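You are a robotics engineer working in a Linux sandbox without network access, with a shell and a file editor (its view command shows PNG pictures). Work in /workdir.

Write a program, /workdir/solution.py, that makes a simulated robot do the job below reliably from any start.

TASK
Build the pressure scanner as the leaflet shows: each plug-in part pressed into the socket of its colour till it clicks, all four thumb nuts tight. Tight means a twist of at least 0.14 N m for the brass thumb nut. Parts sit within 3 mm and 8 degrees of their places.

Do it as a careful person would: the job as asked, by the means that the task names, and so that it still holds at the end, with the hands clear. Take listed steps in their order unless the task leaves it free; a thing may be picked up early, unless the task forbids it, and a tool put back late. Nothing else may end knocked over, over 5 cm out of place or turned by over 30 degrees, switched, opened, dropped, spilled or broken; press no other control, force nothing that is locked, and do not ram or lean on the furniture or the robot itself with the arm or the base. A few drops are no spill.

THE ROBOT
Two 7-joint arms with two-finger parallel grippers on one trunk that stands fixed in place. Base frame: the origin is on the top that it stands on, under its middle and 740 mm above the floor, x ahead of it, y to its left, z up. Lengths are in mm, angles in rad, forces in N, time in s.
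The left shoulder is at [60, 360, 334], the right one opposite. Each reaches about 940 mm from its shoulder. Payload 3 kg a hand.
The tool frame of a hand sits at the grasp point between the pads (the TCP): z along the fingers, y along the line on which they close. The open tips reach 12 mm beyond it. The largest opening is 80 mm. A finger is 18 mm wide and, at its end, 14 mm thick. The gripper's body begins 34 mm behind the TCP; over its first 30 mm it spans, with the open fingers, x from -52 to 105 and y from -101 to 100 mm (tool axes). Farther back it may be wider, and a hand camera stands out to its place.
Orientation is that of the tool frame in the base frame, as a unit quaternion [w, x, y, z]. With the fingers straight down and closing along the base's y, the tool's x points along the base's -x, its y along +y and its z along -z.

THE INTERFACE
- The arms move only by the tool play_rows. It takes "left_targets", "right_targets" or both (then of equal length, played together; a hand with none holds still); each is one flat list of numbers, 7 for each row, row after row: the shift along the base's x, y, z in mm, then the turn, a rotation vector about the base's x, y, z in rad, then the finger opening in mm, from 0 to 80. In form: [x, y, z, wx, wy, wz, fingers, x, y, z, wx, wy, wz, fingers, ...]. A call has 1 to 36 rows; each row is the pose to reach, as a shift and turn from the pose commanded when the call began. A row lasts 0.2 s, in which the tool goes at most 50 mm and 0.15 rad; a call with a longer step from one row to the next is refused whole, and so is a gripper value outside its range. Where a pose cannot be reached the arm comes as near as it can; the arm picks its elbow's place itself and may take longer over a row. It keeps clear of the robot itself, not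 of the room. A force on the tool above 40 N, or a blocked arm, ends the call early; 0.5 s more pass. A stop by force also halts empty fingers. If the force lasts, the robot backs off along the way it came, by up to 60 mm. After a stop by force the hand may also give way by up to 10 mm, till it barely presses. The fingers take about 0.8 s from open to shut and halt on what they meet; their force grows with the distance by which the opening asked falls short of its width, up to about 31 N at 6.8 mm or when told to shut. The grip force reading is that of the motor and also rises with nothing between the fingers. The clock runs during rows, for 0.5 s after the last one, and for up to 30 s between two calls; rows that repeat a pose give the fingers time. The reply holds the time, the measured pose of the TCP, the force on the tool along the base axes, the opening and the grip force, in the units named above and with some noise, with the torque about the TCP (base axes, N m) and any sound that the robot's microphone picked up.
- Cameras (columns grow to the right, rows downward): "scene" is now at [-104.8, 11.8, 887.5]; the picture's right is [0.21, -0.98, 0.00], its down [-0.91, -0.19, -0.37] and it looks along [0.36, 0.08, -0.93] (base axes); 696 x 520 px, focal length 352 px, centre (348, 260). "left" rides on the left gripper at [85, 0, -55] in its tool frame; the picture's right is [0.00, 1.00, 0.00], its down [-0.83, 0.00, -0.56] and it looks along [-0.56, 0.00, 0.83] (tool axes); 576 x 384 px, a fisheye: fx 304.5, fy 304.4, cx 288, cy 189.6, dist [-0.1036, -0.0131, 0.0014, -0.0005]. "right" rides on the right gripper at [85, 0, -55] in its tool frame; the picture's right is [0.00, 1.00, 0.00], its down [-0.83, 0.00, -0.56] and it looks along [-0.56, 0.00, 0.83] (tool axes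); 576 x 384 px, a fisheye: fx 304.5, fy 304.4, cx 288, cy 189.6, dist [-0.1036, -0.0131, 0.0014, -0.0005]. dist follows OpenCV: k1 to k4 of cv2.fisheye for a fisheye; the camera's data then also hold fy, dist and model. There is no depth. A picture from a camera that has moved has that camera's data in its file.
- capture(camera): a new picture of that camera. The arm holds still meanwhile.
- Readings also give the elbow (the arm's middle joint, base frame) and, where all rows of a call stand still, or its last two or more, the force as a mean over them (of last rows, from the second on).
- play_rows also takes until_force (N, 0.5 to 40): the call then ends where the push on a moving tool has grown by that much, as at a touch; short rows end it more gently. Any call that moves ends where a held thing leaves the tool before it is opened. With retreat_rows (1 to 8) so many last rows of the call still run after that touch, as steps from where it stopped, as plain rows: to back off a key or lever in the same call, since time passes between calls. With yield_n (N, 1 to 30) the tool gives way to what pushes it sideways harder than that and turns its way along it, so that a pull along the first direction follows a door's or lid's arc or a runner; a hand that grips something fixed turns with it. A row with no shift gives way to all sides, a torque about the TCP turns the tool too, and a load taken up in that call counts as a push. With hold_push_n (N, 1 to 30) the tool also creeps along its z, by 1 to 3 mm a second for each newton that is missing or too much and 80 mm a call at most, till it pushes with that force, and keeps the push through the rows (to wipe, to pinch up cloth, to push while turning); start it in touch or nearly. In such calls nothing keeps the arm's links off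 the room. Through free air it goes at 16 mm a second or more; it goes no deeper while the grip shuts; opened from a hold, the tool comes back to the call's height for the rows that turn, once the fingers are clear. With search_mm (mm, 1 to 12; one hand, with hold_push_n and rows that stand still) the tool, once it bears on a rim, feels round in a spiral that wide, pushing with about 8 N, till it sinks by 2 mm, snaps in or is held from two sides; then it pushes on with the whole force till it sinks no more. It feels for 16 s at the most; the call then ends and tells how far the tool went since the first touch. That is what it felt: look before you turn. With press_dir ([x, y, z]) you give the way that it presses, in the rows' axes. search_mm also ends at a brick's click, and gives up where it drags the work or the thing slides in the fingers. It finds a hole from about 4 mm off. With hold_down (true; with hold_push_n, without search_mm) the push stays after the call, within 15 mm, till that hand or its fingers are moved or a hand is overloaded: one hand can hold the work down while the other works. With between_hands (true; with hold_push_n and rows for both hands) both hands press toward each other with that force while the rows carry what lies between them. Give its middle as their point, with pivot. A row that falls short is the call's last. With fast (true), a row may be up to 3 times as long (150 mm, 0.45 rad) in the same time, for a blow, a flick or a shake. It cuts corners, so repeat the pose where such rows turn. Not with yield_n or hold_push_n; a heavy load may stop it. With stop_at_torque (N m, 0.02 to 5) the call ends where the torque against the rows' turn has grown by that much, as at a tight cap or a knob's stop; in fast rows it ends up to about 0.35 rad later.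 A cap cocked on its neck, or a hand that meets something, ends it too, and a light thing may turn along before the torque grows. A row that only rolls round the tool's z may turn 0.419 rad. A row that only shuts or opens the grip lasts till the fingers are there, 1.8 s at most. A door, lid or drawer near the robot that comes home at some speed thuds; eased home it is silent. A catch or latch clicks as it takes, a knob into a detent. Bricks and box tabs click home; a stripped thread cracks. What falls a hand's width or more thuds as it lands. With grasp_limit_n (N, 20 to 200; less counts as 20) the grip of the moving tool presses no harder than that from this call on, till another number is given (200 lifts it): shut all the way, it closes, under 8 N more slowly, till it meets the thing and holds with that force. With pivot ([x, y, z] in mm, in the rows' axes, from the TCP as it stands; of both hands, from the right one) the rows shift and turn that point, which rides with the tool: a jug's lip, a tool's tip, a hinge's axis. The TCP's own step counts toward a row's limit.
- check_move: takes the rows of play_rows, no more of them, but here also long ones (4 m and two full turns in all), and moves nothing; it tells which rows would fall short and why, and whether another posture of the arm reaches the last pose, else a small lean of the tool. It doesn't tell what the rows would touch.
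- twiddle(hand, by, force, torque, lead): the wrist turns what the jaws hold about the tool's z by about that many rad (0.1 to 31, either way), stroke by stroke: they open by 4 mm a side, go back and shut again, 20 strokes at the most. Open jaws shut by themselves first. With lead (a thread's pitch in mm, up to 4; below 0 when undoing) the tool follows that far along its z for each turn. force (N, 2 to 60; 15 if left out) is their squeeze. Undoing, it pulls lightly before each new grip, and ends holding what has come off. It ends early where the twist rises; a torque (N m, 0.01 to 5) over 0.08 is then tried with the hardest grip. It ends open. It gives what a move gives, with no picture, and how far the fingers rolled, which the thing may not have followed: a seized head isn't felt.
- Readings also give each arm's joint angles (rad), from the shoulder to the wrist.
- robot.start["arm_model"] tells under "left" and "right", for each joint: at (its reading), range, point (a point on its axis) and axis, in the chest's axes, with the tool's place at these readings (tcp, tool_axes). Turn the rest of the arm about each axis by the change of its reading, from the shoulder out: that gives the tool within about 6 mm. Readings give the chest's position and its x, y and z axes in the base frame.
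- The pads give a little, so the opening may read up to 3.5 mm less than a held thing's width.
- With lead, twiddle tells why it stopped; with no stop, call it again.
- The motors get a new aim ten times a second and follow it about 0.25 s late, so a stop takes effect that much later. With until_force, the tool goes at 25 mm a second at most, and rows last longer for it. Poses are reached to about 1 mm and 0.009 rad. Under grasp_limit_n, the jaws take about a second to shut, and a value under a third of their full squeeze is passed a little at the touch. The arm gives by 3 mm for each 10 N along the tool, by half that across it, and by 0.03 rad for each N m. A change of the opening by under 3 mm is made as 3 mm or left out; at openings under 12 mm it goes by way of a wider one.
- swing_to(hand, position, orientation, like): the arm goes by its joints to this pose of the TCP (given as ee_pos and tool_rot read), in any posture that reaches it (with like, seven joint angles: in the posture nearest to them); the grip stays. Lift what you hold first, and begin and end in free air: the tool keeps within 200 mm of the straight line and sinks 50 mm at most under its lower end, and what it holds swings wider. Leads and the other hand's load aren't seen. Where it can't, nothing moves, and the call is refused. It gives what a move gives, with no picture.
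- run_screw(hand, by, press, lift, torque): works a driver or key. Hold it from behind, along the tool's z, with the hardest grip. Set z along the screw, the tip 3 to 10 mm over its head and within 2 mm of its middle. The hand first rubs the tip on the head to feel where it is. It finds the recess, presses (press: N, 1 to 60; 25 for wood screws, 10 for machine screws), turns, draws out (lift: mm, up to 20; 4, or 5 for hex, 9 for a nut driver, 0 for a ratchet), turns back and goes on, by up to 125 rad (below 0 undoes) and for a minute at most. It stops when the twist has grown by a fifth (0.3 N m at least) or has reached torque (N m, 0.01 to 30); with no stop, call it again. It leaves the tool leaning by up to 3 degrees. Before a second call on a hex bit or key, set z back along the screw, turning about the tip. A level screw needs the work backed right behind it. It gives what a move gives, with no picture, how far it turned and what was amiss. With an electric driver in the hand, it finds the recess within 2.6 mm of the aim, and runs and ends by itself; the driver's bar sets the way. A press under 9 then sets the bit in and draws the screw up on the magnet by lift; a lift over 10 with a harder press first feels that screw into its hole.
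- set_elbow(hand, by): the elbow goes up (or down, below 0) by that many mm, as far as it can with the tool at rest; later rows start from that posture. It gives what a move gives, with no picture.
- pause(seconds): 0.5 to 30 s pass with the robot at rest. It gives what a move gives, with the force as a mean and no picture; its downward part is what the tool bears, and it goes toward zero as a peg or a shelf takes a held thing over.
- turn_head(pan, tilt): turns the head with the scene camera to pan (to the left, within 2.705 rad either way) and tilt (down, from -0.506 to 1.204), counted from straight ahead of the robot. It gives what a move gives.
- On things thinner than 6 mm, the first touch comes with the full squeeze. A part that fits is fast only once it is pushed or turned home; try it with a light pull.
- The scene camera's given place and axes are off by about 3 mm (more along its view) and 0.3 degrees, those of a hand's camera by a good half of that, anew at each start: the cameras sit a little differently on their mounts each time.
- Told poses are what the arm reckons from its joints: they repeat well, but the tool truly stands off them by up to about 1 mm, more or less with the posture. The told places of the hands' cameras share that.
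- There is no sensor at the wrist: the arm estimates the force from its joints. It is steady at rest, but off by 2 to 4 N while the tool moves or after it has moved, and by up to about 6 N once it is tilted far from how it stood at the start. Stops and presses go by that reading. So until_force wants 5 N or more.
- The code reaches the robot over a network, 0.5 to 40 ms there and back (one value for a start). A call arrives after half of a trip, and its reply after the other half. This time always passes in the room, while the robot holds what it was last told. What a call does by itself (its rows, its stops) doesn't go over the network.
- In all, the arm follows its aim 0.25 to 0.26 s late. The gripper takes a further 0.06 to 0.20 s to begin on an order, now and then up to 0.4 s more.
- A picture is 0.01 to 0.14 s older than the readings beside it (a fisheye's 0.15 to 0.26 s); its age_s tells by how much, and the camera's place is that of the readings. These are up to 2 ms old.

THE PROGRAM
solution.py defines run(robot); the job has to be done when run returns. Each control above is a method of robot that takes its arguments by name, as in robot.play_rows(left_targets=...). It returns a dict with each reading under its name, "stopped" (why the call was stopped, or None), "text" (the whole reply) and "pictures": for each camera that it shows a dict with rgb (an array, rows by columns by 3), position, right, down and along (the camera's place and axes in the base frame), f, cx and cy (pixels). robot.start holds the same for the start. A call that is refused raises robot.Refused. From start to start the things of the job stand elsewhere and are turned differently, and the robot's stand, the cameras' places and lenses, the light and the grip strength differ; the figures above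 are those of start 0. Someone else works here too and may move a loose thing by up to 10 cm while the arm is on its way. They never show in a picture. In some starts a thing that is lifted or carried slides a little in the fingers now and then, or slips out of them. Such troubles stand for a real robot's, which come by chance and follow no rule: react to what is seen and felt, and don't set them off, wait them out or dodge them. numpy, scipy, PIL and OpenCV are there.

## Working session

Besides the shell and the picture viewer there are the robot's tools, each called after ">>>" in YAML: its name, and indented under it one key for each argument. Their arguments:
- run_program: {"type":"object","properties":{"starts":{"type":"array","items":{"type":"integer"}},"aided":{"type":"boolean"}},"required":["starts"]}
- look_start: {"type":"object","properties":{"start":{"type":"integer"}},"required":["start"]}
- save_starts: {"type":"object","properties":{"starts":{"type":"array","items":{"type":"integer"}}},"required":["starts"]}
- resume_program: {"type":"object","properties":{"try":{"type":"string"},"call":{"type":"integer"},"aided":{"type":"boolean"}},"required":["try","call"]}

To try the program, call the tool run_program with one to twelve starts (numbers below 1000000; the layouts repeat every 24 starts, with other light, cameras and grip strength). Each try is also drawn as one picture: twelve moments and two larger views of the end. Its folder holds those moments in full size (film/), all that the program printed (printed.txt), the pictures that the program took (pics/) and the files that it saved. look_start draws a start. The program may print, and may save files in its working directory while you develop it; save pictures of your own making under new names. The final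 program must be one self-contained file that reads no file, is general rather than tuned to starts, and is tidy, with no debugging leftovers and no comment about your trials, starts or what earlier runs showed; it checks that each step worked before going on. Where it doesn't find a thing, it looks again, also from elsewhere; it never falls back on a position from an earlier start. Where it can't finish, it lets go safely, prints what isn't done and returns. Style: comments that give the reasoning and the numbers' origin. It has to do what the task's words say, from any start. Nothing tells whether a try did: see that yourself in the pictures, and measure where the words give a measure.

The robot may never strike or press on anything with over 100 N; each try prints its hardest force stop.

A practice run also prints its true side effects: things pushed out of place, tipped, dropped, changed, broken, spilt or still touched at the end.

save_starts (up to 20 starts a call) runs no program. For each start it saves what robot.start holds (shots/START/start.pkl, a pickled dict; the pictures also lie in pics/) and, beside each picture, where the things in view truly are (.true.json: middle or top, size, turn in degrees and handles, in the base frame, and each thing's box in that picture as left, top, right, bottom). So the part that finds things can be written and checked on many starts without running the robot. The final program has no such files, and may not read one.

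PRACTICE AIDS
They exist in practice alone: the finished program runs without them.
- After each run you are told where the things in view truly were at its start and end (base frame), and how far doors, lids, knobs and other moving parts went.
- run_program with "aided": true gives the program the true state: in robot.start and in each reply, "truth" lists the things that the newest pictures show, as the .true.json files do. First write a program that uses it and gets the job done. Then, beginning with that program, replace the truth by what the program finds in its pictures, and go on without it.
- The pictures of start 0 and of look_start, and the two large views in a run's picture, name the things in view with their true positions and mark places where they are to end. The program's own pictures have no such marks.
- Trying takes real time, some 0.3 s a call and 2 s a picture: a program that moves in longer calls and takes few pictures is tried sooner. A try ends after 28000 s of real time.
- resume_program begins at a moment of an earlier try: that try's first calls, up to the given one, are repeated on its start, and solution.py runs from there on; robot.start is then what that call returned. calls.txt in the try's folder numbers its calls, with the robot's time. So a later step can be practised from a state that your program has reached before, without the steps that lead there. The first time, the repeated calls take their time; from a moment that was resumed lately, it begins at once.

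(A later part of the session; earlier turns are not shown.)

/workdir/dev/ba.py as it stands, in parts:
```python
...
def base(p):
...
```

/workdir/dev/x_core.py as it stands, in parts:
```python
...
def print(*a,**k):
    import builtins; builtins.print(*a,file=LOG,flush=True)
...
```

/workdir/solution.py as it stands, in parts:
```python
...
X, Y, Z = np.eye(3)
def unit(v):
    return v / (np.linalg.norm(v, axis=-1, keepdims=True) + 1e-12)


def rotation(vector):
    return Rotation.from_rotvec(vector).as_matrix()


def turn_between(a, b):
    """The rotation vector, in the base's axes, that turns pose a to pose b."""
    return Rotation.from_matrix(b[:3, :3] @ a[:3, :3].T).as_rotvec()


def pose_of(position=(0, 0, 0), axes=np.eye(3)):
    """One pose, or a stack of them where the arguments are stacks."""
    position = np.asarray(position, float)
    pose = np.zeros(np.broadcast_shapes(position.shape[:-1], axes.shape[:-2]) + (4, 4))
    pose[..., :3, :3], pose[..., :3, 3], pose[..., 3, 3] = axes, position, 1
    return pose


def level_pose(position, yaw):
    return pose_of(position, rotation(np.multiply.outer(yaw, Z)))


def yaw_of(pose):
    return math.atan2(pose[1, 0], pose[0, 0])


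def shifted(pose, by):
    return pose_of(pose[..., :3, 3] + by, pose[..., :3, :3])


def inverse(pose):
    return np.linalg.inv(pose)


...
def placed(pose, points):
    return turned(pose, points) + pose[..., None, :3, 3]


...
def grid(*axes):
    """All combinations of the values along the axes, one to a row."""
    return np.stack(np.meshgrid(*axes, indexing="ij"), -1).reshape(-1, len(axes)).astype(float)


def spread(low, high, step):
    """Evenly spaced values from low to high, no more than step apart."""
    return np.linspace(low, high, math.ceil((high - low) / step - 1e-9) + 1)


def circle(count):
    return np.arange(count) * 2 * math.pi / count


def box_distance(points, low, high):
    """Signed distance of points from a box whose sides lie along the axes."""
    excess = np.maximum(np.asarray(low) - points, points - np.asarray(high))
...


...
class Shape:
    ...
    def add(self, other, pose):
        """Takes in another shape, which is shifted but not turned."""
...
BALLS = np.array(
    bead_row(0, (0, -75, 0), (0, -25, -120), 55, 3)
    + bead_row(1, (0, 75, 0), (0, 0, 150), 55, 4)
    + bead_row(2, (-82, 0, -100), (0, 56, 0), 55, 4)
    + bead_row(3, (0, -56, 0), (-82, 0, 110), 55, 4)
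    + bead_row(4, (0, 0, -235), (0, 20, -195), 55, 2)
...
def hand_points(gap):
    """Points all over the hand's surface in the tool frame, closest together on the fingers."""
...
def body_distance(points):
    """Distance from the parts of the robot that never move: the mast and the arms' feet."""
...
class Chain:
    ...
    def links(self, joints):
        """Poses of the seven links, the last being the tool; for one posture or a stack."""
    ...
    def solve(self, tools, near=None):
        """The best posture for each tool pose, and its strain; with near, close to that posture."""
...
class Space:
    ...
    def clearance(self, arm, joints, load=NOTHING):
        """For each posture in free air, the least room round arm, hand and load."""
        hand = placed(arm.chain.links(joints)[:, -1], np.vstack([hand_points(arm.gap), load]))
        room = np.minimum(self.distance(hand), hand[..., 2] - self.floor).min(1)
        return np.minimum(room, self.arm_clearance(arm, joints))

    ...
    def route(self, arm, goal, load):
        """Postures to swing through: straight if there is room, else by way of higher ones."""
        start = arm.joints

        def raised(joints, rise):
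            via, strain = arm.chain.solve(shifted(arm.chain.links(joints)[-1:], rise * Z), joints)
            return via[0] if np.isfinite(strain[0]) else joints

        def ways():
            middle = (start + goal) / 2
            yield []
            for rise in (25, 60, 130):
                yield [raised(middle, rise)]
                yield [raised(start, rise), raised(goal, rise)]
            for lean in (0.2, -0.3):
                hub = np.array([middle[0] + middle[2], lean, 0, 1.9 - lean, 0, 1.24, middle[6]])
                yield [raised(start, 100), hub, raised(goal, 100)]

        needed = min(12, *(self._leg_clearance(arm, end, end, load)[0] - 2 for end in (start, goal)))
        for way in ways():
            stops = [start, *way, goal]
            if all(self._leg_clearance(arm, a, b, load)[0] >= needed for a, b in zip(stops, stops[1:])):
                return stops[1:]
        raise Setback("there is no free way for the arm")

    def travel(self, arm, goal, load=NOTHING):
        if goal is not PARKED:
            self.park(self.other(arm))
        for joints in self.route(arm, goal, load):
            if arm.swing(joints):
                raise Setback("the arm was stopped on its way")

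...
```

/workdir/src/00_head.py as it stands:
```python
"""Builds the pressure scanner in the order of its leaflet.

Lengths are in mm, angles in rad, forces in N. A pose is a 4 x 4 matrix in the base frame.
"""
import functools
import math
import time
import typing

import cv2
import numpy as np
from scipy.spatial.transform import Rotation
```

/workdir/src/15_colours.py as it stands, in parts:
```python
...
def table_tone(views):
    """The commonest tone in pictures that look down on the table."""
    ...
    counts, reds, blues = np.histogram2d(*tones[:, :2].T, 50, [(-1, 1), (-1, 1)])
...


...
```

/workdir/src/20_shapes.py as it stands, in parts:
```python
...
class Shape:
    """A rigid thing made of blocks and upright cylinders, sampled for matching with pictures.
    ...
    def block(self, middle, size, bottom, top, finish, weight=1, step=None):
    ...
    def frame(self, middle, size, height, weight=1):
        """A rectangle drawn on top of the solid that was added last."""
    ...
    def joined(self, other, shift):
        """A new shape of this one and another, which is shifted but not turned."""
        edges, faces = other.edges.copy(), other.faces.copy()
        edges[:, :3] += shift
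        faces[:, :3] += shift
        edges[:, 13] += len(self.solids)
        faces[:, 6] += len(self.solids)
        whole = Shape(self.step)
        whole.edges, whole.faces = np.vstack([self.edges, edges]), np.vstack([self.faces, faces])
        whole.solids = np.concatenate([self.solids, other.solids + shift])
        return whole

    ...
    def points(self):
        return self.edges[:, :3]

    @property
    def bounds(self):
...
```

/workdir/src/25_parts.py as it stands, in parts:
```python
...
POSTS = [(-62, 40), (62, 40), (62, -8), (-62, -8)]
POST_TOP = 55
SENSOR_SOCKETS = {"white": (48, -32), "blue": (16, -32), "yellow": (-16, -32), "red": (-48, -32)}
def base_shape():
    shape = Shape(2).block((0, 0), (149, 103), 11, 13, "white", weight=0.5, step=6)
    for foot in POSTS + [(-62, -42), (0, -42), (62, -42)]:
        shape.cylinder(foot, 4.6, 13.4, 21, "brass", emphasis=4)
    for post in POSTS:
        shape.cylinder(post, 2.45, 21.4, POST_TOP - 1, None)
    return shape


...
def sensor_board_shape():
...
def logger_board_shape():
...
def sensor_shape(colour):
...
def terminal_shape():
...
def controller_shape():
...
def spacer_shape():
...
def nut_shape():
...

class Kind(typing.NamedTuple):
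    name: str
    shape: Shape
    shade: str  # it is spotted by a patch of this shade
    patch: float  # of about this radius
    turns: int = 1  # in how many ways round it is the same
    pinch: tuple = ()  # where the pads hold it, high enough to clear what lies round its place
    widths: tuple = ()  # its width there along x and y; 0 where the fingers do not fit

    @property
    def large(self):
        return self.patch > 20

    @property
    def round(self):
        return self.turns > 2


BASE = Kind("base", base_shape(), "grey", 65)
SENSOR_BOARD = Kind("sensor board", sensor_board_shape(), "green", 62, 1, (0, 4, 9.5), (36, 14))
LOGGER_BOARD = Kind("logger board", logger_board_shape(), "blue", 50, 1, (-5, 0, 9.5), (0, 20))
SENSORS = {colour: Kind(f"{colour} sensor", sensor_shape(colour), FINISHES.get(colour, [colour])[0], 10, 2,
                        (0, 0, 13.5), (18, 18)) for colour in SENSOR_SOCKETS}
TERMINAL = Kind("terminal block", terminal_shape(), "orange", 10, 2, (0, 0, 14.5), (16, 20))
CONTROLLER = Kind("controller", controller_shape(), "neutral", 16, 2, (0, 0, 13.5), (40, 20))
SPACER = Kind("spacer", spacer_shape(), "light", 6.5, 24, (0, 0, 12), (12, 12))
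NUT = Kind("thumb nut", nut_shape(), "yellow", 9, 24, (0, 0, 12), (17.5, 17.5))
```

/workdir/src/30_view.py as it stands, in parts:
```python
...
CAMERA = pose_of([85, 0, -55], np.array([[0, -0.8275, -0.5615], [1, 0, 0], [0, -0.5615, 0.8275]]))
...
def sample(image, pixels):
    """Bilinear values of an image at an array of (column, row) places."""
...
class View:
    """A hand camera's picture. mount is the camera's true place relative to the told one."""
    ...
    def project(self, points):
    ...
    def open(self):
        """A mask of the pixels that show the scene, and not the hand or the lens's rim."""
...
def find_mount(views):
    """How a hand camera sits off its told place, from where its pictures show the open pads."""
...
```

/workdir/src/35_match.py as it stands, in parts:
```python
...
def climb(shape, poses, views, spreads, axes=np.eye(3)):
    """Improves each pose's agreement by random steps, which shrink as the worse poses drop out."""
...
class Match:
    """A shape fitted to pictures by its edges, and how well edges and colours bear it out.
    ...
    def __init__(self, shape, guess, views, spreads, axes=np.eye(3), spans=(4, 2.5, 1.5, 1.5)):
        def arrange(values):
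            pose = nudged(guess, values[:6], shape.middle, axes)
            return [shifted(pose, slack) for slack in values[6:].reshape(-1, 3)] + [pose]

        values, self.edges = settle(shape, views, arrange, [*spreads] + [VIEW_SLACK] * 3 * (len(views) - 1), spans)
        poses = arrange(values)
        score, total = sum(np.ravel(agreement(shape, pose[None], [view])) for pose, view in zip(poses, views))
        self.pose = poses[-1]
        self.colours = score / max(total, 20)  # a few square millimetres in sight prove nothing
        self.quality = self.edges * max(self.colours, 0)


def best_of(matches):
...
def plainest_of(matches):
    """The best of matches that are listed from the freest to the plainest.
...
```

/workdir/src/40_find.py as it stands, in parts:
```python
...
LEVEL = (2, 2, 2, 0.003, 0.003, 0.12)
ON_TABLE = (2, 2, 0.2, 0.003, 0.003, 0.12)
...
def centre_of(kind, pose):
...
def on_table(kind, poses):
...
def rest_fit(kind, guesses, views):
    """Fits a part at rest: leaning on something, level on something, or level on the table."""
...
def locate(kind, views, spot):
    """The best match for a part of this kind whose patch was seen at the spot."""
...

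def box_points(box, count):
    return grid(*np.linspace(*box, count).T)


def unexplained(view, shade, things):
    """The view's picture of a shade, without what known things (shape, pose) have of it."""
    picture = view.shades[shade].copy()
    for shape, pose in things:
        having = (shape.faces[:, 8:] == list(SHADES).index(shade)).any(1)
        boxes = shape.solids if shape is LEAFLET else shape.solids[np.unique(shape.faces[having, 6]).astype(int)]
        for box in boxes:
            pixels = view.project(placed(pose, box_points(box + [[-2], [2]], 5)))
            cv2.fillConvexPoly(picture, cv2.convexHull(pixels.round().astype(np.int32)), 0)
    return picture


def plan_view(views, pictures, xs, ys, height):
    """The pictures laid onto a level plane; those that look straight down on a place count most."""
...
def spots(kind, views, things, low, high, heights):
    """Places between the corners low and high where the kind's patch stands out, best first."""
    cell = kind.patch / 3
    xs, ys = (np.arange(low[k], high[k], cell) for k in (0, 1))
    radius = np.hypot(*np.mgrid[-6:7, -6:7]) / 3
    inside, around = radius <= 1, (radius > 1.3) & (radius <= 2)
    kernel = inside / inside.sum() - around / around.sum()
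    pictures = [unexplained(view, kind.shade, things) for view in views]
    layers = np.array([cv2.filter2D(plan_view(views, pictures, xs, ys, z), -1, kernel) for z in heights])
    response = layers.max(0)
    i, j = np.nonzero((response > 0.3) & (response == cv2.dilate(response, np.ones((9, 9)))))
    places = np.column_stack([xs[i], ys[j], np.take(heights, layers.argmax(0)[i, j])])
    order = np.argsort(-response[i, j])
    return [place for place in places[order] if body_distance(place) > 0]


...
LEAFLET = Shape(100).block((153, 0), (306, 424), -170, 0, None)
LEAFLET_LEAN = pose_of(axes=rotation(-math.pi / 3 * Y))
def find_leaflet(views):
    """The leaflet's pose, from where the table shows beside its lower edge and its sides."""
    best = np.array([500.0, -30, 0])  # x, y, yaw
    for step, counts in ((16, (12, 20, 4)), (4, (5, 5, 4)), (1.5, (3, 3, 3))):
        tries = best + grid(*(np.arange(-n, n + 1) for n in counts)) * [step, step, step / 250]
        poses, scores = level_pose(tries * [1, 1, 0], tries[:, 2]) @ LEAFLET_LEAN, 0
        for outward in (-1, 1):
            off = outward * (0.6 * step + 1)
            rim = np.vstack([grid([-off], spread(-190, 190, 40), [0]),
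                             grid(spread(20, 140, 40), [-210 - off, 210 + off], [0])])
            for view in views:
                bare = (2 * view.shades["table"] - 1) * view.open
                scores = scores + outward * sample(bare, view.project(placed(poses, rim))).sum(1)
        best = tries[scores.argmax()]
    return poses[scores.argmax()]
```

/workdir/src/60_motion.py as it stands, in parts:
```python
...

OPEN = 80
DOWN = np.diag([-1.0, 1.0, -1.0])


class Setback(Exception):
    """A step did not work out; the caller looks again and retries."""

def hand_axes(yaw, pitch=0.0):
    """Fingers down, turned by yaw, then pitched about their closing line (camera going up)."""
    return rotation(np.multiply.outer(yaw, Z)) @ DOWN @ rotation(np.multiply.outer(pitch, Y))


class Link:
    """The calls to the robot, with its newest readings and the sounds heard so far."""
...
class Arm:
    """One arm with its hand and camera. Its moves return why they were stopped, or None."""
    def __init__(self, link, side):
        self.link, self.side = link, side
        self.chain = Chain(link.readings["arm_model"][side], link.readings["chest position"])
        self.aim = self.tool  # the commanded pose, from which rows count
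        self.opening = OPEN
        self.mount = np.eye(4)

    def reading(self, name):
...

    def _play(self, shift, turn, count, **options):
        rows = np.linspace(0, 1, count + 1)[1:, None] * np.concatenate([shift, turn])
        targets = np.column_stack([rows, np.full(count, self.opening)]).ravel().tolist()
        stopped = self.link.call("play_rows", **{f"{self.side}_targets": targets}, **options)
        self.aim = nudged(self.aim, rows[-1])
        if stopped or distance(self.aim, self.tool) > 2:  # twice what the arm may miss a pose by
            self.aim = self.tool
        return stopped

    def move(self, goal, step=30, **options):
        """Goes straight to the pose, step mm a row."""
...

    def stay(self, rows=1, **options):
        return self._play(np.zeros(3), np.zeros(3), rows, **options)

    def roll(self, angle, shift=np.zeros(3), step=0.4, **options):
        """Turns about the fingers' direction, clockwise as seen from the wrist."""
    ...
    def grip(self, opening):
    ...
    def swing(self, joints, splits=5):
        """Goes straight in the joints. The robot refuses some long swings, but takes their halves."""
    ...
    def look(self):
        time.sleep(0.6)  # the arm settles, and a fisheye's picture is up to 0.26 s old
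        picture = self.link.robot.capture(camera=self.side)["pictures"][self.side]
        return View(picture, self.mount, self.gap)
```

View /tmp/a.png

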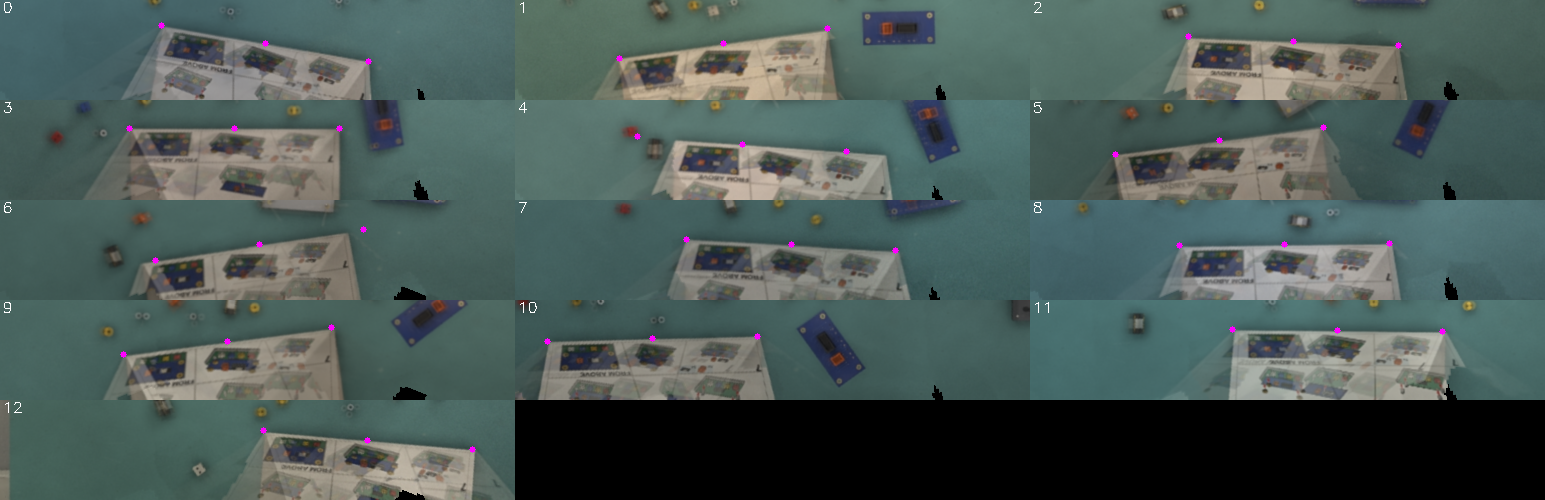

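```bash
cd /workdir && python3 - <<'E'
def sub(f,a,b):
    s=open(f).read(); assert a in s,(f,a); open(f,'w').write(s.replace(a,b))
f='src/40_find.py'
sub(f,'''    best = np.array([500.0, -30, 0])  # x, y, yaw
    for step, counts in ((16, (12, 20, 4)), (4, (5, 5, 4)), (1.5, (3, 3, 3))):
        tries = best + grid(*(np.arange(-n, n + 1) for n in counts)) * [step, step, step / 250]
        poses, scores = level_pose(tries * [1, 1, 0], tries[:, 2]) @ LEAFLET_LEAN, 0
''','''    foot = pose_of(500 * X)
    # Search all that lies ahead, pin down the lower edge, slide along it, and polish.
    for step, counts in ((16, (12, 18, 4)), (4, (5, 0, 4)), (4, (1, 60, 1)), (1.5, (3, 3, 3))):
        tries = grid(*(np.arange(-n, n + 1) for n in counts)) * step
        feet, scores = foot @ level_pose(tries * [1, 1, 0], tries[:, 2] / 250), 0
''')
sub(f,'''placed(poses, rim))).sum(1)
        best = tries[scores.argmax()]
    return poses[scores.argmax()]''','''placed(feet @ LEAFLET_LEAN, rim))).sum(1)
        foot = feet[scores.argmax()]
    return foot @ LEAFLET_LEAN''')
sub(f,'''def box_points(box, count):
    return grid(*np.linspace(*box, count).T)
''','''def paint(picture, view, pose, boxes, value):
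    """Paints over boxes, with 2 mm to spare, in a picture that belongs to the view."""
    for box in boxes:
        pixels = view.project(placed(pose, grid(*np.linspace(box[0] - 2, box[1] + 2, 5).T)))
        cv2.fillConvexPoly(picture, cv2.convexHull(pixels.round().astype(np.int32)), value)
''')
sub(f,'''        for box in boxes:
            pixels = view.project(placed(pose, box_points(box + [[-2], [2]], 5)))
            cv2.fillConvexPoly(picture, cv2.convexHull(pixels.round().astype(np.int32)), 0)
''','''        paint(picture, view, pose, boxes, 0)
''')
sub(f,'''where the kind's patch stands out, best first."""''','''where the kind's patch stands out, and how clearly."""''')
sub(f,'''    order = np.argsort(-response[i, j])
    return [place for place in places[order] if body_distance(place) > 0]''','''    free = body_distance(places) > 0
    return places[free], response[i, j][free]''')
f='src/20_shapes.py'
sub(f,'''        edges, faces = other.edges.copy(), other.faces.copy()
''','''        edges, faces = other.edges.copy(), other.faces[::3].copy()  # fewer samples do for the whole
        faces[:, 7] *= 3
''')
sub(f,"        return self.edges[:, :3]\n","        return np.vstack([self.edges[:, :3], self.faces[:, :3]])\n")
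sub('src/35_match.py',"        self.pose = poses[-1]\n","        self.pose, self.views = poses[-1], views\n")
f='src/25_parts.py'
sub(f,'''weight=0.5, step=6)
    for foot''','''weight=0.5, step=6)
    shape.block((0, 0), (120, 80), 0, 10, None, weight=0, step=40)  # its feet do not show
    for foot''')
s=open(f).read(); s=s[:s.index('class Kind')]+'''class Kind(typing.NamedTuple):
    name: str
    shape: Shape
    shade: str  # it is spotted by a patch of this shade
    patch: float  # of about this radius
    least: float  # a match must be this good: between what it scores and what look-alikes do
    turns: int = 1  # in how many ways round it is the same
    pinch: tuple = ()  # where the pads hold it, high enough to clear what lies round its place
    widths: tuple = ()  # its width there along x and y; 0 where no finger fits

    @property
    def large(self):
        return self.turns == 1

    @property
    def plug(self):
        return self.turns == 2

    @property
    def round(self):
        return self.turns > 2


def sensor(colour):
    shade, least = ("light", 0.27) if colour == "white" else (colour, 0.15)
    return Kind(f"{colour} sensor", sensor_shape(colour), shade, 10, least, 2, (0, 0, 13.5), (18, 18))


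BASE = Kind("base", base_shape(), "grey", 65, 0.2)
SENSOR_BOARD = Kind("sensor board", sensor_board_shape(), "green", 62, 0.2, 1, (0, 4, 9.5), (36, 14))
LOGGER_BOARD = Kind("logger board", logger_board_shape(), "blue", 50, 0.2, 1, (-5, 0, 9.5), (0, 20))
TERMINAL = Kind("terminal block", terminal_shape(), "orange", 10, 0.2, 2, (0, 0, 14.5), (16, 20))
CONTROLLER = Kind("controller", controller_shape(), "neutral", 16, 0.1, 2, (0, 0, 13.5), (40, 20))
SPACER = Kind("spacer", spacer_shape(), "light", 6.5, 0.48, 24, (0, 0, 12), (12, 12))
NUT = Kind("thumb nut", nut_shape(), "yellow", 9, 0.42, 24, (0, 0, 12), (17.5, 17.5))

# The leaflet's steps 2 to 7: each part with its place in the base's frame.
STEPS = [(SENSOR_BOARD, (0, 0, 21)),
         *((sensor(colour), (*socket, 24.3)) for colour, socket in SENSOR_SOCKETS.items()),
         *((SPACER, (*post, 23)) for post in POSTS),
         (LOGGER_BOARD, (0, 16, 43)),
         *((NUT, (*post, 45)) for post in POSTS),
         (TERMINAL, (24, 16, 49.3)),
         (CONTROLLER, (-16, 16, 49.3))]
'''; open(f,'w').write(s)
f='src/60_motion.py'
sub(f,"        self.mount = np.eye(4)\n","        self.mount, self.table = np.eye(4), None  # what the first survey tells of its camera\n        self.held = None  # the Grasp in which it holds a part\n")
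sub(f,'''        return View(picture, self.mount, self.gap)''','''        return View(picture, self.gap, self.mount, self.table)''')
sub(f,"time.sleep(0.6)","time.sleep(0.5)")
sub(f,'''    def _play(self''','''    @property
    def load(self):
        """Points of the held part in the tool frame."""
        return placed(self.held.hold, self.held.kind.shape.points[::9]) if self.held else np.zeros((0, 3))

    def _play(self''')
sub(f,'''    def stay(self''','''    def feel(self, goal, step=3):
        """Goes slowly toward the pose till it touches something; returns by how much it is short."""
        way = unit(goal[:3, 3] - self.aim[:3, 3])
        self.move(goal, step, until_force=TOUCH)
        return float((goal[:3, 3] - self.tool[:3, 3]) @ way)

    def stay(self''')
sub(f,"OPEN = 80\n","OPEN = 80\nTOUCH = 6  # just above the 2 to 4 N by which a moving arm misjudges its force\n")
E
cat > src/70_space.py <<'E'


# ---------------------------------------------------------------------------------------- space

CLUTTER = 28  # no small part, rail or holder on the table is taller
SHYNESS = 15  # the robot keeps about this much farther from itself than from other things
PARKED = np.array([-0.8, -0.6, 0, 2.3, 0, 1.44, -0.4])  # high up and turned outward


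def ball_distance(points, middles, radii):
    squares = np.square(points).sum(-1)[..., None] + np.square(middles).sum(-1)[..., None, :]
    squares -= 2 * points @ np.swapaxes(middles, -1, -2)
    return (np.sqrt(np.abs(squares)) - radii).min(-1)


def tightness(room, least, ample):
    """A cost for having only so much room: nothing when ample, 4 at the least, infinite below."""
    return np.where(room < least, np.inf, 4 * np.square(np.maximum(ample - room, 0) / (ample - least)))


class Space:
    """Knows what stands in the way, and takes the arms around it while the other one is parked."""

    def __init__(self, arms):
        self.arms = arms
        self.things = {}  # name: (shape, pose) of the large things
        self.floor = CLUTTER  # travelling hands stay above this
        self.mishaps = []  # (arm, tool pose) that were tried in vain

    def other(self, arm):
        return self.arms[arm is self.arms[0]]

    def things_but(self, name):
        return [thing for key, thing in self.things.items() if key != name]

    def distance(self, points, but=None):
        """How far points are from the large things."""
        nearest = np.full(points.shape[:-1], np.inf)
        for shape, pose in self.things_but(but):
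            local = (points - pose[:3, 3]) @ pose[:3, :3]
            room = box_distance(local, *shape.bounds)
            close = room < 40
            room[close] = np.min([box_distance(local[close], *box) for box in shape.solids], 0)
            nearest = np.minimum(nearest, room)
        return nearest

    def arm_clearance(self, arm, joints, others=PARKED):
        """For each posture, the least room round the arm's links and between hand and robot."""
        balls, radii, inner_links = arm.chain.balls(joints), BALLS[:, 4], BALLS[:, 0] < 2
        hand = placed(arm.chain.links(joints)[:, -1], hand_points(OPEN / 2)[::-3])
        chain = self.other(arm).chain
        # A ball of 125 mm, 70 mm behind the TCP, holds the other hand with its camera.
        other = np.vstack([chain.balls(others), placed(chain.links(others)[-1], -70 * Z[None])]), np.append(radii, 125)
        outer = balls[:, ~inner_links]
        rooms = [np.minimum(self.distance(outer), outer[..., 2] - CLUTTER) - radii[~inner_links],
                 body_distance(outer) - radii[~inner_links] - SHYNESS,
                 ball_distance(balls, *other) - radii - SHYNESS,
                 np.minimum(ball_distance(hand, *other), body_distance(hand)) - SHYNESS,
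                 ball_distance(hand, balls[:, inner_links], radii[inner_links]) - SHYNESS]
        return np.hstack(rooms).min(1)

    def clearance(self, arm, joints, others=PARKED):
        """For each posture in free air, the least room round arm, hand and load."""
        hand = placed(arm.chain.links(joints)[:, -1], np.vstack([hand_points(arm.gap), arm.load]))
        room = np.minimum(self.distance(hand), hand[..., 2] - self.floor).min(1)
        return np.minimum(room, self.arm_clearance(arm, joints, others))

    def reach(self, arm, tools):
        """A posture for each tool pose, and a cost for how awkward it is to get there."""
        joints, cost = arm.chain.solve(tools)
        cost += 0.2 * np.abs(joints - arm.joints).max(1) + 0.5 * self.is_parked(arm)
        cost += tightness(self.arm_clearance(arm, joints), 0, 40)
        for tried in (tool for who, tool in self.mishaps if who is arm):
            difference = (tools - tried)[:, :3] / [0.4, 0.4, 0.4, 30]
            cost += 6 * np.exp(-np.square(difference).sum((1, 2)))
        return joints, cost

    def route(self, arm, goal):
        """Postures to swing through: straight if there is room, else by way of higher ones."""
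        start = arm.joints

        def room(*stops):
            legs = [np.linspace(a, b, math.ceil(np.abs(b - a).max() / 0.04) + 1) for a, b in zip(stops, stops[1:])]
            return self.clearance(arm, np.vstack(legs), self.other(arm).joints).min()

        def raised(joints, rise):
            via, strain = arm.chain.solve(shifted(arm.chain.links(joints)[-1:], rise * Z), joints)
            return via[0] if np.isfinite(strain[0]) else joints

        def ways():
            middle = (start + goal) / 2
            yield []
            for rise in (25, 60, 130):
                yield [raised(middle, rise)]
                yield [raised(start, rise), raised(goal, rise)]
            for lean in (0.2, -0.3):
                hub = np.array([middle[0] + middle[2], lean, 0, 1.9 - lean, 0, 1.24, middle[6]])
                yield [hub]
                yield [raised(start, 100), hub, raised(goal, 100)]

        # Where it starts or ends in a narrow place, it only must not get narrower.
        needed, tried = min(20, room(start, start) - 2, room(goal, goal) - 2), []
        for way in ways():
            tried.append((room(start, *way, goal), [*way, goal]))
            if tried[-1][0] >= needed:
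                break
        widest, stops = max(tried, key=lambda option: option[0])
        if widest < min(needed, 8):
            raise Setback("there is no free way for the arm")
        return stops

    def travel(self, arm, goal):
        if goal is not PARKED:
            self.park(self.other(arm))
        try:
            for joints in self.route(arm, goal):
                if arm.swing(joints):
                    raise Setback("the arm was stopped on its way")
        except Setback:
            self.mishaps.append((arm, arm.chain.links(goal)[-1]))
            raise

    def is_parked(self, arm):
        return np.abs(arm.joints - PARKED).max() < 0.3

    def park(self, arm):
        if not self.is_parked(arm):
            self.travel(arm, PARKED)

    def go_to_best(self, arms, tools, costs=0.0):
        """Takes one of the arms to the best of the tool poses in free air; returns which to which."""
        options = []
        for arm in arms:
            joints, effort = self.reach(arm, tools)
            total = costs + effort + tightness(self.clearance(arm, joints), 6, 25)
            options.append((total.min(), arm, total.argmin(), joints[total.argmin()]))
        cost, arm, index, joints = min(options, key=lambda option: option[0])
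        if not np.isfinite(cost):
            raise Setback("there is no room for the hand")
        self.travel(arm, joints)
        return arm, index
E
cat > src/75_lookout.py <<'E'


# ------------------------------------------------------------------------------- looking around

# From 410 mm up, above the leaflet, these views overlap on all of the table that the arms reach.
SURVEY = {"right": [(170, -520), (430, -420), (430, -120), (170, -170)],
          "left": [(400, 400), (430, 130), (170, 170)]}
PLUMB = 0.6  # the hand's pitch at which its camera looks straight down
STRAY = 130  # a part may have been moved by 10 cm, or have tumbled about as far


class Lookout:
    """Finds things with the hand cameras."""

    def __init__(self, space):
        self.space = space
        self.overview = []  # the views of the last survey
        self.work = BASE  # the base with all that is built on it
        self.loose_boards = [SENSOR_BOARD, LOGGER_BOARD]
        self.hint = None  # where the wanted part was last seen or let go
        self.emptied = []  # where parts were taken from since the survey
        self.duds = []  # (name, place) where such a part was sought in vain

    def look_at(self, target, reach, pitches, arms=None, yaws=circle(16), away_from=None):
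        """A view of the target from that far off, best with the first of the hand's pitches."""
        choices = grid(yaws, pitches)
        axes = hand_axes(*choices.T)
        eyes = target - reach * axes @ CAMERA[:3, 2]
        costs = 2 * np.abs(choices[:, 1] - pitches[0])
        if away_from is not None:
            costs += 30 * np.maximum(unit(eyes - target) @ unit(away_from - target) - 0.83, 0)
        sight = np.linspace(target, eyes, 12)[4:]
        costs[np.minimum(self.space.distance(sight), body_distance(sight)).min(0) < 10] = np.inf
        tools = pose_of(eyes - axes @ CAMERA[:3, 3], axes)
        return self.space.go_to_best(arms or self.space.arms, tools, costs)[0].look()

    def first_survey(self):
        """The same as survey, while the leaflet's place and the cameras' quirks are unknown."""
        self.space.floor = 275  # the leaflet is 265 high
        for arm in self.space.arms:
            arm.move(shifted(arm.aim, max(340 - arm.aim[2, 3], 0) * Z))
            arm.move(shifted(arm.aim, min(540 - arm.aim[0, 3], 0) * X))  # away from the wall
        self.survey()
        self.space.floor = CLUTTER

    def survey(self, offset=np.zeros(3)):
        """Looks over the whole table and places the large things."""
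        overview = []
        for arm in self.space.arms:
            views = [self.look_at([x, y, 0] + offset, 410, [PLUMB], [arm], [-0.3, 0, 0.3]) for x, y in SURVEY[arm.side]]
            if arm.table is None:
                arm.mount, arm.table = find_mount(views), table_tone(views)
                for view in views:
                    view.pose, view.table = view.told @ arm.mount, arm.table
            overview += views
        self.overview, self.emptied = overview, []
        leaflet = find_leaflet(overview)
        self.space.things["leaflet"] = LEAFLET, leaflet
        for kind in [self.work, *self.loose_boards]:
            self.place_large(kind, overview, (0, -500), (650, 500))
        if BASE.name not in self.space.things:
            raise Setback("the base is not to be seen")
        # A wall runs behind the leaflet. To the left lies another kit with a leaflet of its own.
        wall, left = leaflet[0, 3] + 210, self.base_pose[1, 3] + 450
        room = Shape(2000).block((wall + 500, 0), (1000, 4000), 0, 2000, None)
        room.block((700, left + 500), (1000, 1000), 0, 60, None).block((900, left + 600), (1000, 1000), 0, 270, None)
        self.space.things["room"] = room, np.eye(4)

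    @property
    def base_pose(self):
        return self.space.things[BASE.name][1]

    def place_large(self, kind, views, low, high):
        """Seeks the base or a board between two corners and notes its pose; tells if it did."""
        places, clearness = spots(kind, views, self.space.things_but(kind.name), low, high, [12, 40])
        for place in places[np.argsort(-clearness)[:3]]:
            match = locate(kind, sorted(views, key=lambda view: np.linalg.norm(view.eye - place))[:3], place)
            if match.quality > kind.least:
                self.space.things[kind.name] = kind.shape, match.pose
                return True
        return False

    def candidates(self, kind, views, low, high, heights, near=None):
        """Spots of the kind, the likeliest first."""
        places, clearness = spots(kind, views, self.space.things_but(kind.name), low, high, heights)
        for name, dud in self.duds:
            clearness -= 0.25 * (name == kind.name) * (np.linalg.norm((places - dud)[:, :2], axis=1) < 12)
        if near is not None:
            clearness -= np.minimum(np.linalg.norm((places - near)[:, :2], axis=1) / 100, 0.3)
        return list(places[np.argsort(-clearness)])

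    def inspect(self, kind, spot):
        """Looks closely, from two sides, for a part at or near a spot; returns its Match or None."""
        reach = 230 if kind.large else 185
        for _ in range(2):
            aim, above = spot, self.look_at(spot, reach, [PLUMB, 0.3, 0.9, 0])
            around = self.candidates(kind, [above], spot - STRAY, spot + STRAY, [spot[2]], spot)
            if not around:
                self.duds.append((kind.name, aim))
                return None
            spot = around[0]
            if np.linalg.norm(spot - aim) < 40:
                break
            self.duds.append((kind.name, aim))
        views = [above, self.look_at(spot, reach - 20, [0, 0.3, PLUMB, 0.9], away_from=above.eye)]
        span = 4 * kind.patch
        for place in self.candidates(kind, views, spot - span, spot + span, spread(6, 72, 6), spot)[:2]:
            match = locate(kind, views, place)
            if match.quality > kind.least:
                return match
        self.duds.append((kind.name, spot))
        return None

    def find(self, kind):
        """The Match of a loose part of this kind. Surveys the table anew, from elsewhere, if need be."""
        for effort in range(4):
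            if effort:
                self.survey(40 * rotation(2.1 * effort * Z)[1])
            # The kit's parts lie nearer to its base than the other kit does, unless they strayed.
            middle, spare = self.base_pose[1, 3], 60 * effort
            corners = (-120, middle - 600 - spare), (650, middle + 420 + spare)
            places = [place for place in self.candidates(kind, self.overview, *corners, [12, 20, 45][:2 + effort])
                      if all(np.linalg.norm((place - gone)[:2]) > 12 for gone in self.emptied)]
            if self.hint is not None:
                places.insert(0, self.hint)
            for place in places[:3 + effort]:
                match, self.hint = self.inspect(kind, place), None
                if match:
                    self.hint = centre_of(kind, match.pose)
                    return match
        raise Impasse(f"no {kind.name} is to be found")
E
cat > src/80_grasp.py <<'E'


# ------------------------------------------------------------------------------------- grasping

PINCH = 6  # the pads bear best this far beyond the TCP
RISE = 50  # the hand hovers this far above a grasp, which lifts a part over the CLUTTER
# Near the table the hand pitches only so far, before its camera or its other side touches.
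LOWEST_PITCH, HIGHEST_PITCH = -0.56, 0.86
PITCHES = (0, 0.22, -0.22, 0.45, -0.4, 0.65, LOWEST_PITCH, HIGHEST_PITCH)
ROCKING = 0.2  # a part let go this far from upright rocks onto its foot; it topples from 0.38 on
DETOUR = 4  # the cost of having to lay a part down and grip it again


class Grasp(typing.NamedTuple):
    kind: Kind
    hold: np.ndarray  # the part's pose in the tool frame
    width: float
    opening: float
    pitch: float  # the hand's pitch for laying the part down, as nearly upright as may be
    square: bool  # whether the part can be fitted as it is held
    cost: float


def grasps(kind, pose):
    """All ways to grip a part at this pose, the plainest first, without regard to what is near."""
    upright = pose[2, 2] > 0.9
    sides = [(hand_axes(heading), kind.widths[int(abs(math.cos(heading)) > 0.5)], kind.pinch)
             for heading in circle(kind.turns if kind.round and upright else 4)]
    if not upright:  # it may also be taken by its ends, though only to move it
        sides += [(rotation(turn * math.pi / 2 * X), kind.shape.bounds[1, 2], kind.shape.middle) for turn in (-1, 1)]
    body = min(kind.shape.solids, key=lambda box: box_distance(kind.pinch - 2 * Z, *box))
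    top = placed(pose, grid(*body.T))[:, 2].max()
    found = []
    for axes, width, pinch in sides:
        heights = (pose[:3, :3] @ axes)[2]
        if not width or abs(heights[1]) > 0.75:
            continue
        by_ends = abs(axes[2, 1]) > 0.5
        for lean in PITCHES:
            pitch = lean if upright else math.remainder(lean + math.atan2(-heights[0], -heights[2]), 2 * math.pi)
            # Laid down, it is so many quarter turns from upright; the fewer the better.
            quarters = [round(pitch / (math.pi / 2))]
            if not by_ends:
                quarters += [k for k in (-1, 0, 1)
                             if LOWEST_PITCH - ROCKING < pitch - k * math.pi / 2 < HIGHEST_PITCH + ROCKING]
            left = min(quarters, key=abs)
            laying = np.clip(pitch - left * math.pi / 2, LOWEST_PITCH, HIGHEST_PITCH)
            square = upright and lean == 0
            cost = 2 * abs(lean) + DETOUR * (0 if square else 2.2 if by_ends else 1 + abs(left))
            tool = pose @ pose_of(pinch, axes @ rotation(pitch * Y)) @ pose_of(-PINCH * Z)
            lowest = placed(tool, hand_points(width + 8))[:, 2].min()
            for rise, slide, spare in grid([0, 3, 6, 10], [0, -4, 4], [8, 5]):
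                lift = rise + max(1.5 - lowest, 0)
                if not rise or (top - lowest - lift >= 4.4 and not kind.large):  # the pads must overlap it
                    moved = shifted(tool, lift * Z + slide * unit(np.cross(tool[:3, 1], Z)))
                    found.append(Grasp(kind, inverse(moved) @ pose, width, width + spare, laying, square,
                                       cost + 0.3 * rise + 0.3 * abs(slide) + 0.2 * (8 - spare)))
    return sorted(found, key=lambda grasp: grasp.cost)


class Clutter:
    """Tells from pictures where a hand would meet the small things on the table.

    What is seen against the bare table is free air, and so is what lies above the foam or a rail
    against which it is seen. Things of known shape are left out: they are avoided by that shape.
    """

    UNSEEN = 1e4

    def __init__(self, views, things):
        self.views, self.ceilings = views, []
        for view in views:
            shades = view.shades
            ceiling = np.select([shades["table"] > 0.5, shades["pink"] > 0.3, shades["black"] > 0.1],
                                [0, 12.5, 14.5], CLUTTER).astype(np.float32)
            ceiling = cv2.morphologyEx(ceiling, cv2.MORPH_OPEN, np.ones((3, 3)))  # rims mix two shades
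            ceiling = np.dstack([ceiling, cv2.dilate(ceiling, np.ones((7, 7)))])
            for shape, pose in things:
                paint(ceiling, view, pose, shape.solids, (self.UNSEEN, self.UNSEEN))
            ceiling[view.open < 1] = self.UNSEEN
            self.ceilings.append(ceiling)

    def cost(self, hands):
        """For each set of points: a high cost for those in something, a low one for those close by."""
        low = hands[..., 2] < CLUTTER
        ceiling = np.min([sample(ceiling, view.project(hands[low]).round())
                          for view, ceiling in zip(self.views, self.ceilings)], 0)
        depth = np.zeros(low.shape + (2,))
        depth[low] = np.clip((ceiling - hands[low][:, 2:]) / 4, 0, 1) * (ceiling < self.UNSEEN)
        return np.sqrt(depth.sum(1)) @ [2.5, 0.4]


def hands_at(tools, openings):
    closed, per_mm = hand_points(0), hand_points(1) - hand_points(0)
    return placed(tools, closed + np.multiply.outer(openings, per_mm))


def fittings(space, grasp, seat):
    """The tool poses that put a part held like this on its seat, with a cost for lack of room."""
    tools = seat @ level_pose(0 * Z, circle(grasp.kind.turns)) @ inverse(grasp.hold)
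    hands = hands_at(tools, grasp.width + 5)
    around = space.distance(hands, BASE.name).min(1)
    return tools, tightness(space.distance(hands).min(1), 0, 6) / 2 + tightness(around, 3, 25)


def choose_grasp(space, kind, match, seat):
    """The best Grasp for a part, with the arm for it and that arm's posture above the part."""
    options = grasps(kind, match.pose)
    clutter = Clutter(match.views, [(kind.shape, match.pose), *space.things_but("room")])

    @functools.lru_cache(maxsize=None)
    def fitting_cost(arm, heading):
        hold = inverse(pose_of(kind.pinch + PINCH * Z, hand_axes(heading)))
        width = kind.widths[int(abs(math.cos(heading)) > 0.5)]
        tools, costs = fittings(space, options[0]._replace(hold=hold, width=width), seat)
        return (costs + space.reach(arm, tools)[1]).min()

    best = (np.inf,)
    for start in range(0, len(options), 100):
        batch = options[start:start + 100]
        if batch[0].cost + 1 > best[0]:
            break
        tools = match.pose @ inverse(np.array([grasp.hold for grasp in batch]))
        hands = hands_at(tools, np.array([grasp.opening for grasp in batch]))
        costs = np.array([grasp.cost for grasp in batch]) + clutter.cost(hands)
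        # The fingers may come close to things; the rest of the hand is known less well.
        room = space.distance(hands, kind.name) * np.where(hand_points(0)[:, 2] > -10, 3, 1)
        costs += tightness(room.min(1), 2, 15)
        for arm in space.arms:
            joints, effort = space.reach(arm, above(tools, RISE))
            total = costs + np.maximum(effort, space.reach(arm, tools)[1])
            for index in np.flatnonzero(total < best[0]):
                grasp, cost = batch[index], total[index]
                if grasp.square:
                    onward = fitting_cost(arm, 0 if kind.round else round(yaw_of(grasp.hold) + math.pi, 2)) / 2
                    grasp, cost = grasp._replace(square=onward < np.inf), cost + min(onward, DETOUR + 1)
                if cost < best[0]:
                    best = cost, grasp, arm, joints[index]
    if best[0] == np.inf:
        raise Setback(f"no hand can get at the {kind.name}")
    return best[1:]


def above(tools, height):
    """Tool poses raised as steeply as may be without moving the pads sideways."""
    closing = tools[..., :3, 1]
    return shifted(tools, height * unit(Z - closing[..., 2:] * closing))


def layings(lookout, arm):
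    """Tool poses that lay the held part on a clear piece of the table, and their costs."""
    grasp, views = arm.held, lookout.overview
    xs, ys = np.arange(0, 640, 5), np.arange(-800, 600, 5)
    bare = plan_view(views, [view.shades["table"] for view in views], xs, ys, 5) > 0.6
    room = 5 * cv2.distanceTransform(np.pad(bare, 1).astype(np.uint8), cv2.DIST_L2, 5)[1:-1:5, 1:-1:5].ravel()
    places = grid(xs[::5], ys[::5], [0])
    room = np.minimum(room, lookout.space.distance(places)) - np.abs(grasp.kind.shape.bounds[:, :2]).max()
    outward = places - arm.chain.shoulder * [1, 1, 0]
    # The arm is at its handiest some 420 mm from its shoulder.
    costs = tightness(room, 10, 70) + np.square((np.linalg.norm(outward, axis=1) - 420) / 120)
    costs += tightness(np.minimum(body_distance(places + 60 * Z), lookout.space.distance(places + 90 * Z)), 30, 130)
    costs += np.linalg.norm(places - arm.tool[:3, 3], axis=1) / 400
    chosen, swivel = np.repeat(np.argsort(costs)[:25], 5), np.tile([0, -0.5, 0.5, -1, 1], 25)
    axes = hand_axes(np.arctan2(outward[chosen, 1], outward[chosen, 0]) + swivel, grasp.pitch)
    tools = on_table(grasp.kind, pose_of(places[chosen], axes @ grasp.hold[:3, :3])) @ inverse(grasp.hold)
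    hands = hands_at(tools, grasp.width + 12)
    lift = np.maximum(1.5 - hands[..., 2:].min(1), 0) * Z
    return shifted(tools, lift), costs[chosen] + np.abs(swivel) / 2 + Clutter(views, []).cost(hands + lift[:, None])
E
cat > src/90_job.py <<'E'


# -------------------------------------------------------------------------------------- the job

ATTEMPTS = 12  # for each step
PLUG_LENGTH = 6
PRESS = 29  # push fits take up to 24 N, and the arm may overrate its push by 4 N
THREAD_START = 4.5  # a nut slips down its post till it is this far above its seat
LEAD = 0.8 / (2 * math.pi)  # mm for each rad of an M5 thread
# Fitting a held part, in the tool's axes: the pads leave it free to slide and swivel between them.
SLID = (3, 0.4, 3, 0.02, 0.2, 0.02)
AS_GRIPPED = (1.2, 0.4, 0.6, 0.005, 0.01, 0.005)


class Job:
    """Does the leaflet's steps, each till it is seen and felt to have worked."""

    def __init__(self, robot):
        self.link = Link(robot)
        self.space = Space([Arm(self.link, "right"), Arm(self.link, "left")])
        self.lookout = Lookout(self.space)
        self.arm = self.space.arms[0]  # the one that handled a part last
        self.to_do = list(STEPS)

    def build(self):
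        self.persist(self.lookout.first_survey)
        while self.to_do:
            kind, place = self.to_do[0]
            self.link.sounds, self.space.mishaps, self.lookout.hint = [], [], None
            self.persist(self.install, kind, place)
            self.add_to_work(kind, place)
            self.to_do.pop(0)

    def persist(self, action, *arguments):
        for _ in range(ATTEMPTS):
            try:
                return action(*arguments)
            except (Setback, self.link.robot.Refused) as setback:
                print(f"Trying again: {setback}.")
                self.back_off()
        raise Impasse("too many setbacks")

    def seat(self, place):
        return self.lookout.base_pose @ pose_of(place)

    def install(self, kind, place):
        """Gets a part into its place, from wherever it lies or is held."""
        for _ in range(4):  # enough to move it into the open and turn it off its head
            if not self.arm.held:
                match = self.lookout.find(kind)
                if kind is not NUT and self.is_seated(kind, match.pose, place):
                    return
                self.pick(kind, match, place)
            if self.arm.held.square:
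                self.fit(kind, place)
                return
            self.lay_down()
        raise Setback(f"the {kind.name} cannot be gripped squarely")

    def is_seated(self, kind, pose, place):
        """Whether a part at this pose is within the task's 3 mm and 8 degrees, and has clicked."""
        seats = self.seat(place) @ level_pose(0 * Z, circle(kind.turns * (6 if kind.round else 1)))
        askew = min(np.linalg.norm(turn_between(pose, seat)) for seat in seats)
        return distance(pose, seats[0]) < 3 and askew < math.radians(8) and (self.clicked or not kind.plug)

    @property
    def clicked(self):
        return any("snap" in sound or "click" in sound for sound in self.link.sounds)

    def add_to_work(self, kind, place):
        lookout = self.lookout
        lookout.work = lookout.work._replace(shape=lookout.work.shape.joined(kind.shape, place))
        if kind.large:
            lookout.work = lookout.work._replace(shade=kind.shade, patch=kind.patch)
            lookout.loose_boards.pop(0)
            self.space.things.pop(kind.name, None)
        self.space.things[BASE.name] = lookout.work.shape, lookout.base_pose

    # Taking up and laying down

    def pick(self, kind, match, place):
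        grasp, arm, joints = choose_grasp(self.space, kind, match, self.seat(place))
        self.arm = arm
        arm.grip(grasp.opening)
        self.space.travel(arm, joints)
        view = arm.look()
        if Match(kind.shape, match.pose, [view], LEVEL, spans=(8, 4, 2.5, 1.5)).quality < 0.6 * kind.least:
            raise Setback(f"the {kind.name} is no longer where it was")
        pose = rest_fit(kind, [match.pose], [*match.views, view]).pose
        if kind.round:  # its turn about its own axis means nothing, so the planned one stands
            pose = shifted(match.pose, centre_of(kind, pose) - centre_of(kind, match.pose))
        tool = pose @ inverse(grasp.hold)
        arm.move(above(tool, 28))
        short = arm.feel(tool)
        if short > 1:
            arm.move(above(arm.tool, 0.5))
        if distance(arm.tool, tool) > 3:
            self.space.mishaps.append((arm, tool))
            raise Setback(f"the fingers did not get down round the {kind.name}")
        arm.grip(0)
        if not self.grips(grasp.width):
            arm.grip(grasp.opening)
            self.space.mishaps.append((arm, tool))
            raise Setback(f"the fingers did not close on the {kind.name}")
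        # Closing centres the part between the pads, wherever the hand came to stand.
        slip = placed(inverse(arm.tool), tool[None, :3, 3])[0] * [1, 0, 1]
        arm.held = grasp._replace(hold=shifted(grasp.hold, slip))
        self.lookout.emptied.append(centre_of(kind, pose))
        self.space.things.pop(kind.name, None)
        arm.move(shifted(arm.aim, RISE * Z), step=12)
        self.check_hold()

    def grips(self, width):
        return -3.5 < self.arm.gap - width < 1.5  # the pads give by up to 3.5 mm

    def check_hold(self):
        arm = self.arm
        if arm.held and arm.gap < 3:
            name, arm.held, self.lookout.hint = arm.held.kind.name, None, np.append(arm.tool[:2, 3], 15)
            raise Setback(f"the {name} slipped out of the fingers")

    def lay_down(self):
        arm, grasp = self.arm, self.arm.held
        tools, costs = layings(self.lookout, arm)
        tool = tools[self.space.go_to_best([arm], shifted(tools, RISE * Z), costs)[1]]
        self.check_hold()
        arm.move(shifted(tool, (CLUTTER + 2) * Z))
        if arm.feel(tool, step=2.5) > 5.5:
            self.space.mishaps.append((arm, shifted(tool, RISE * Z)))
            raise Setback(f"something lies where the {grasp.kind.name} was to be laid")
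        arm.move(shifted(arm.tool, 0.3 * Z))
        self.lookout.hint = centre_of(grasp.kind, arm.tool @ grasp.hold)
        self.let_go(grasp.width + 12)
        arm.move(shifted(arm.aim, RISE * Z), step=15)

    def let_go(self, opening):
        self.arm.grip(opening)
        self.arm.held = None

    def back_off(self):
        """Raises any low hand into free air, and notes whether a part was lost."""
        for arm in self.space.arms:
            lowest = placed(arm.tool, np.vstack([hand_points(arm.gap), arm.load]))[:, 2].min()
            if lowest < POST_TOP and self.space.clearance(arm, arm.joints[None])[0] < 12:
                arm.feel(shifted(arm.aim, min(POST_TOP + 12 - lowest, RISE) * Z), step=5)
        with contextlib.suppress(Setback):
            self.check_hold()

    # Fitting

    def see_work(self, view):
        """Brings the base's pose up to date; tells whether it is about where it was."""
        work, guess = self.lookout.work, self.lookout.base_pose
        guesses = [guess, climb(work.shape, guess[None], [view], (3, 3, 0, 0, 0, 0.04))[0]]
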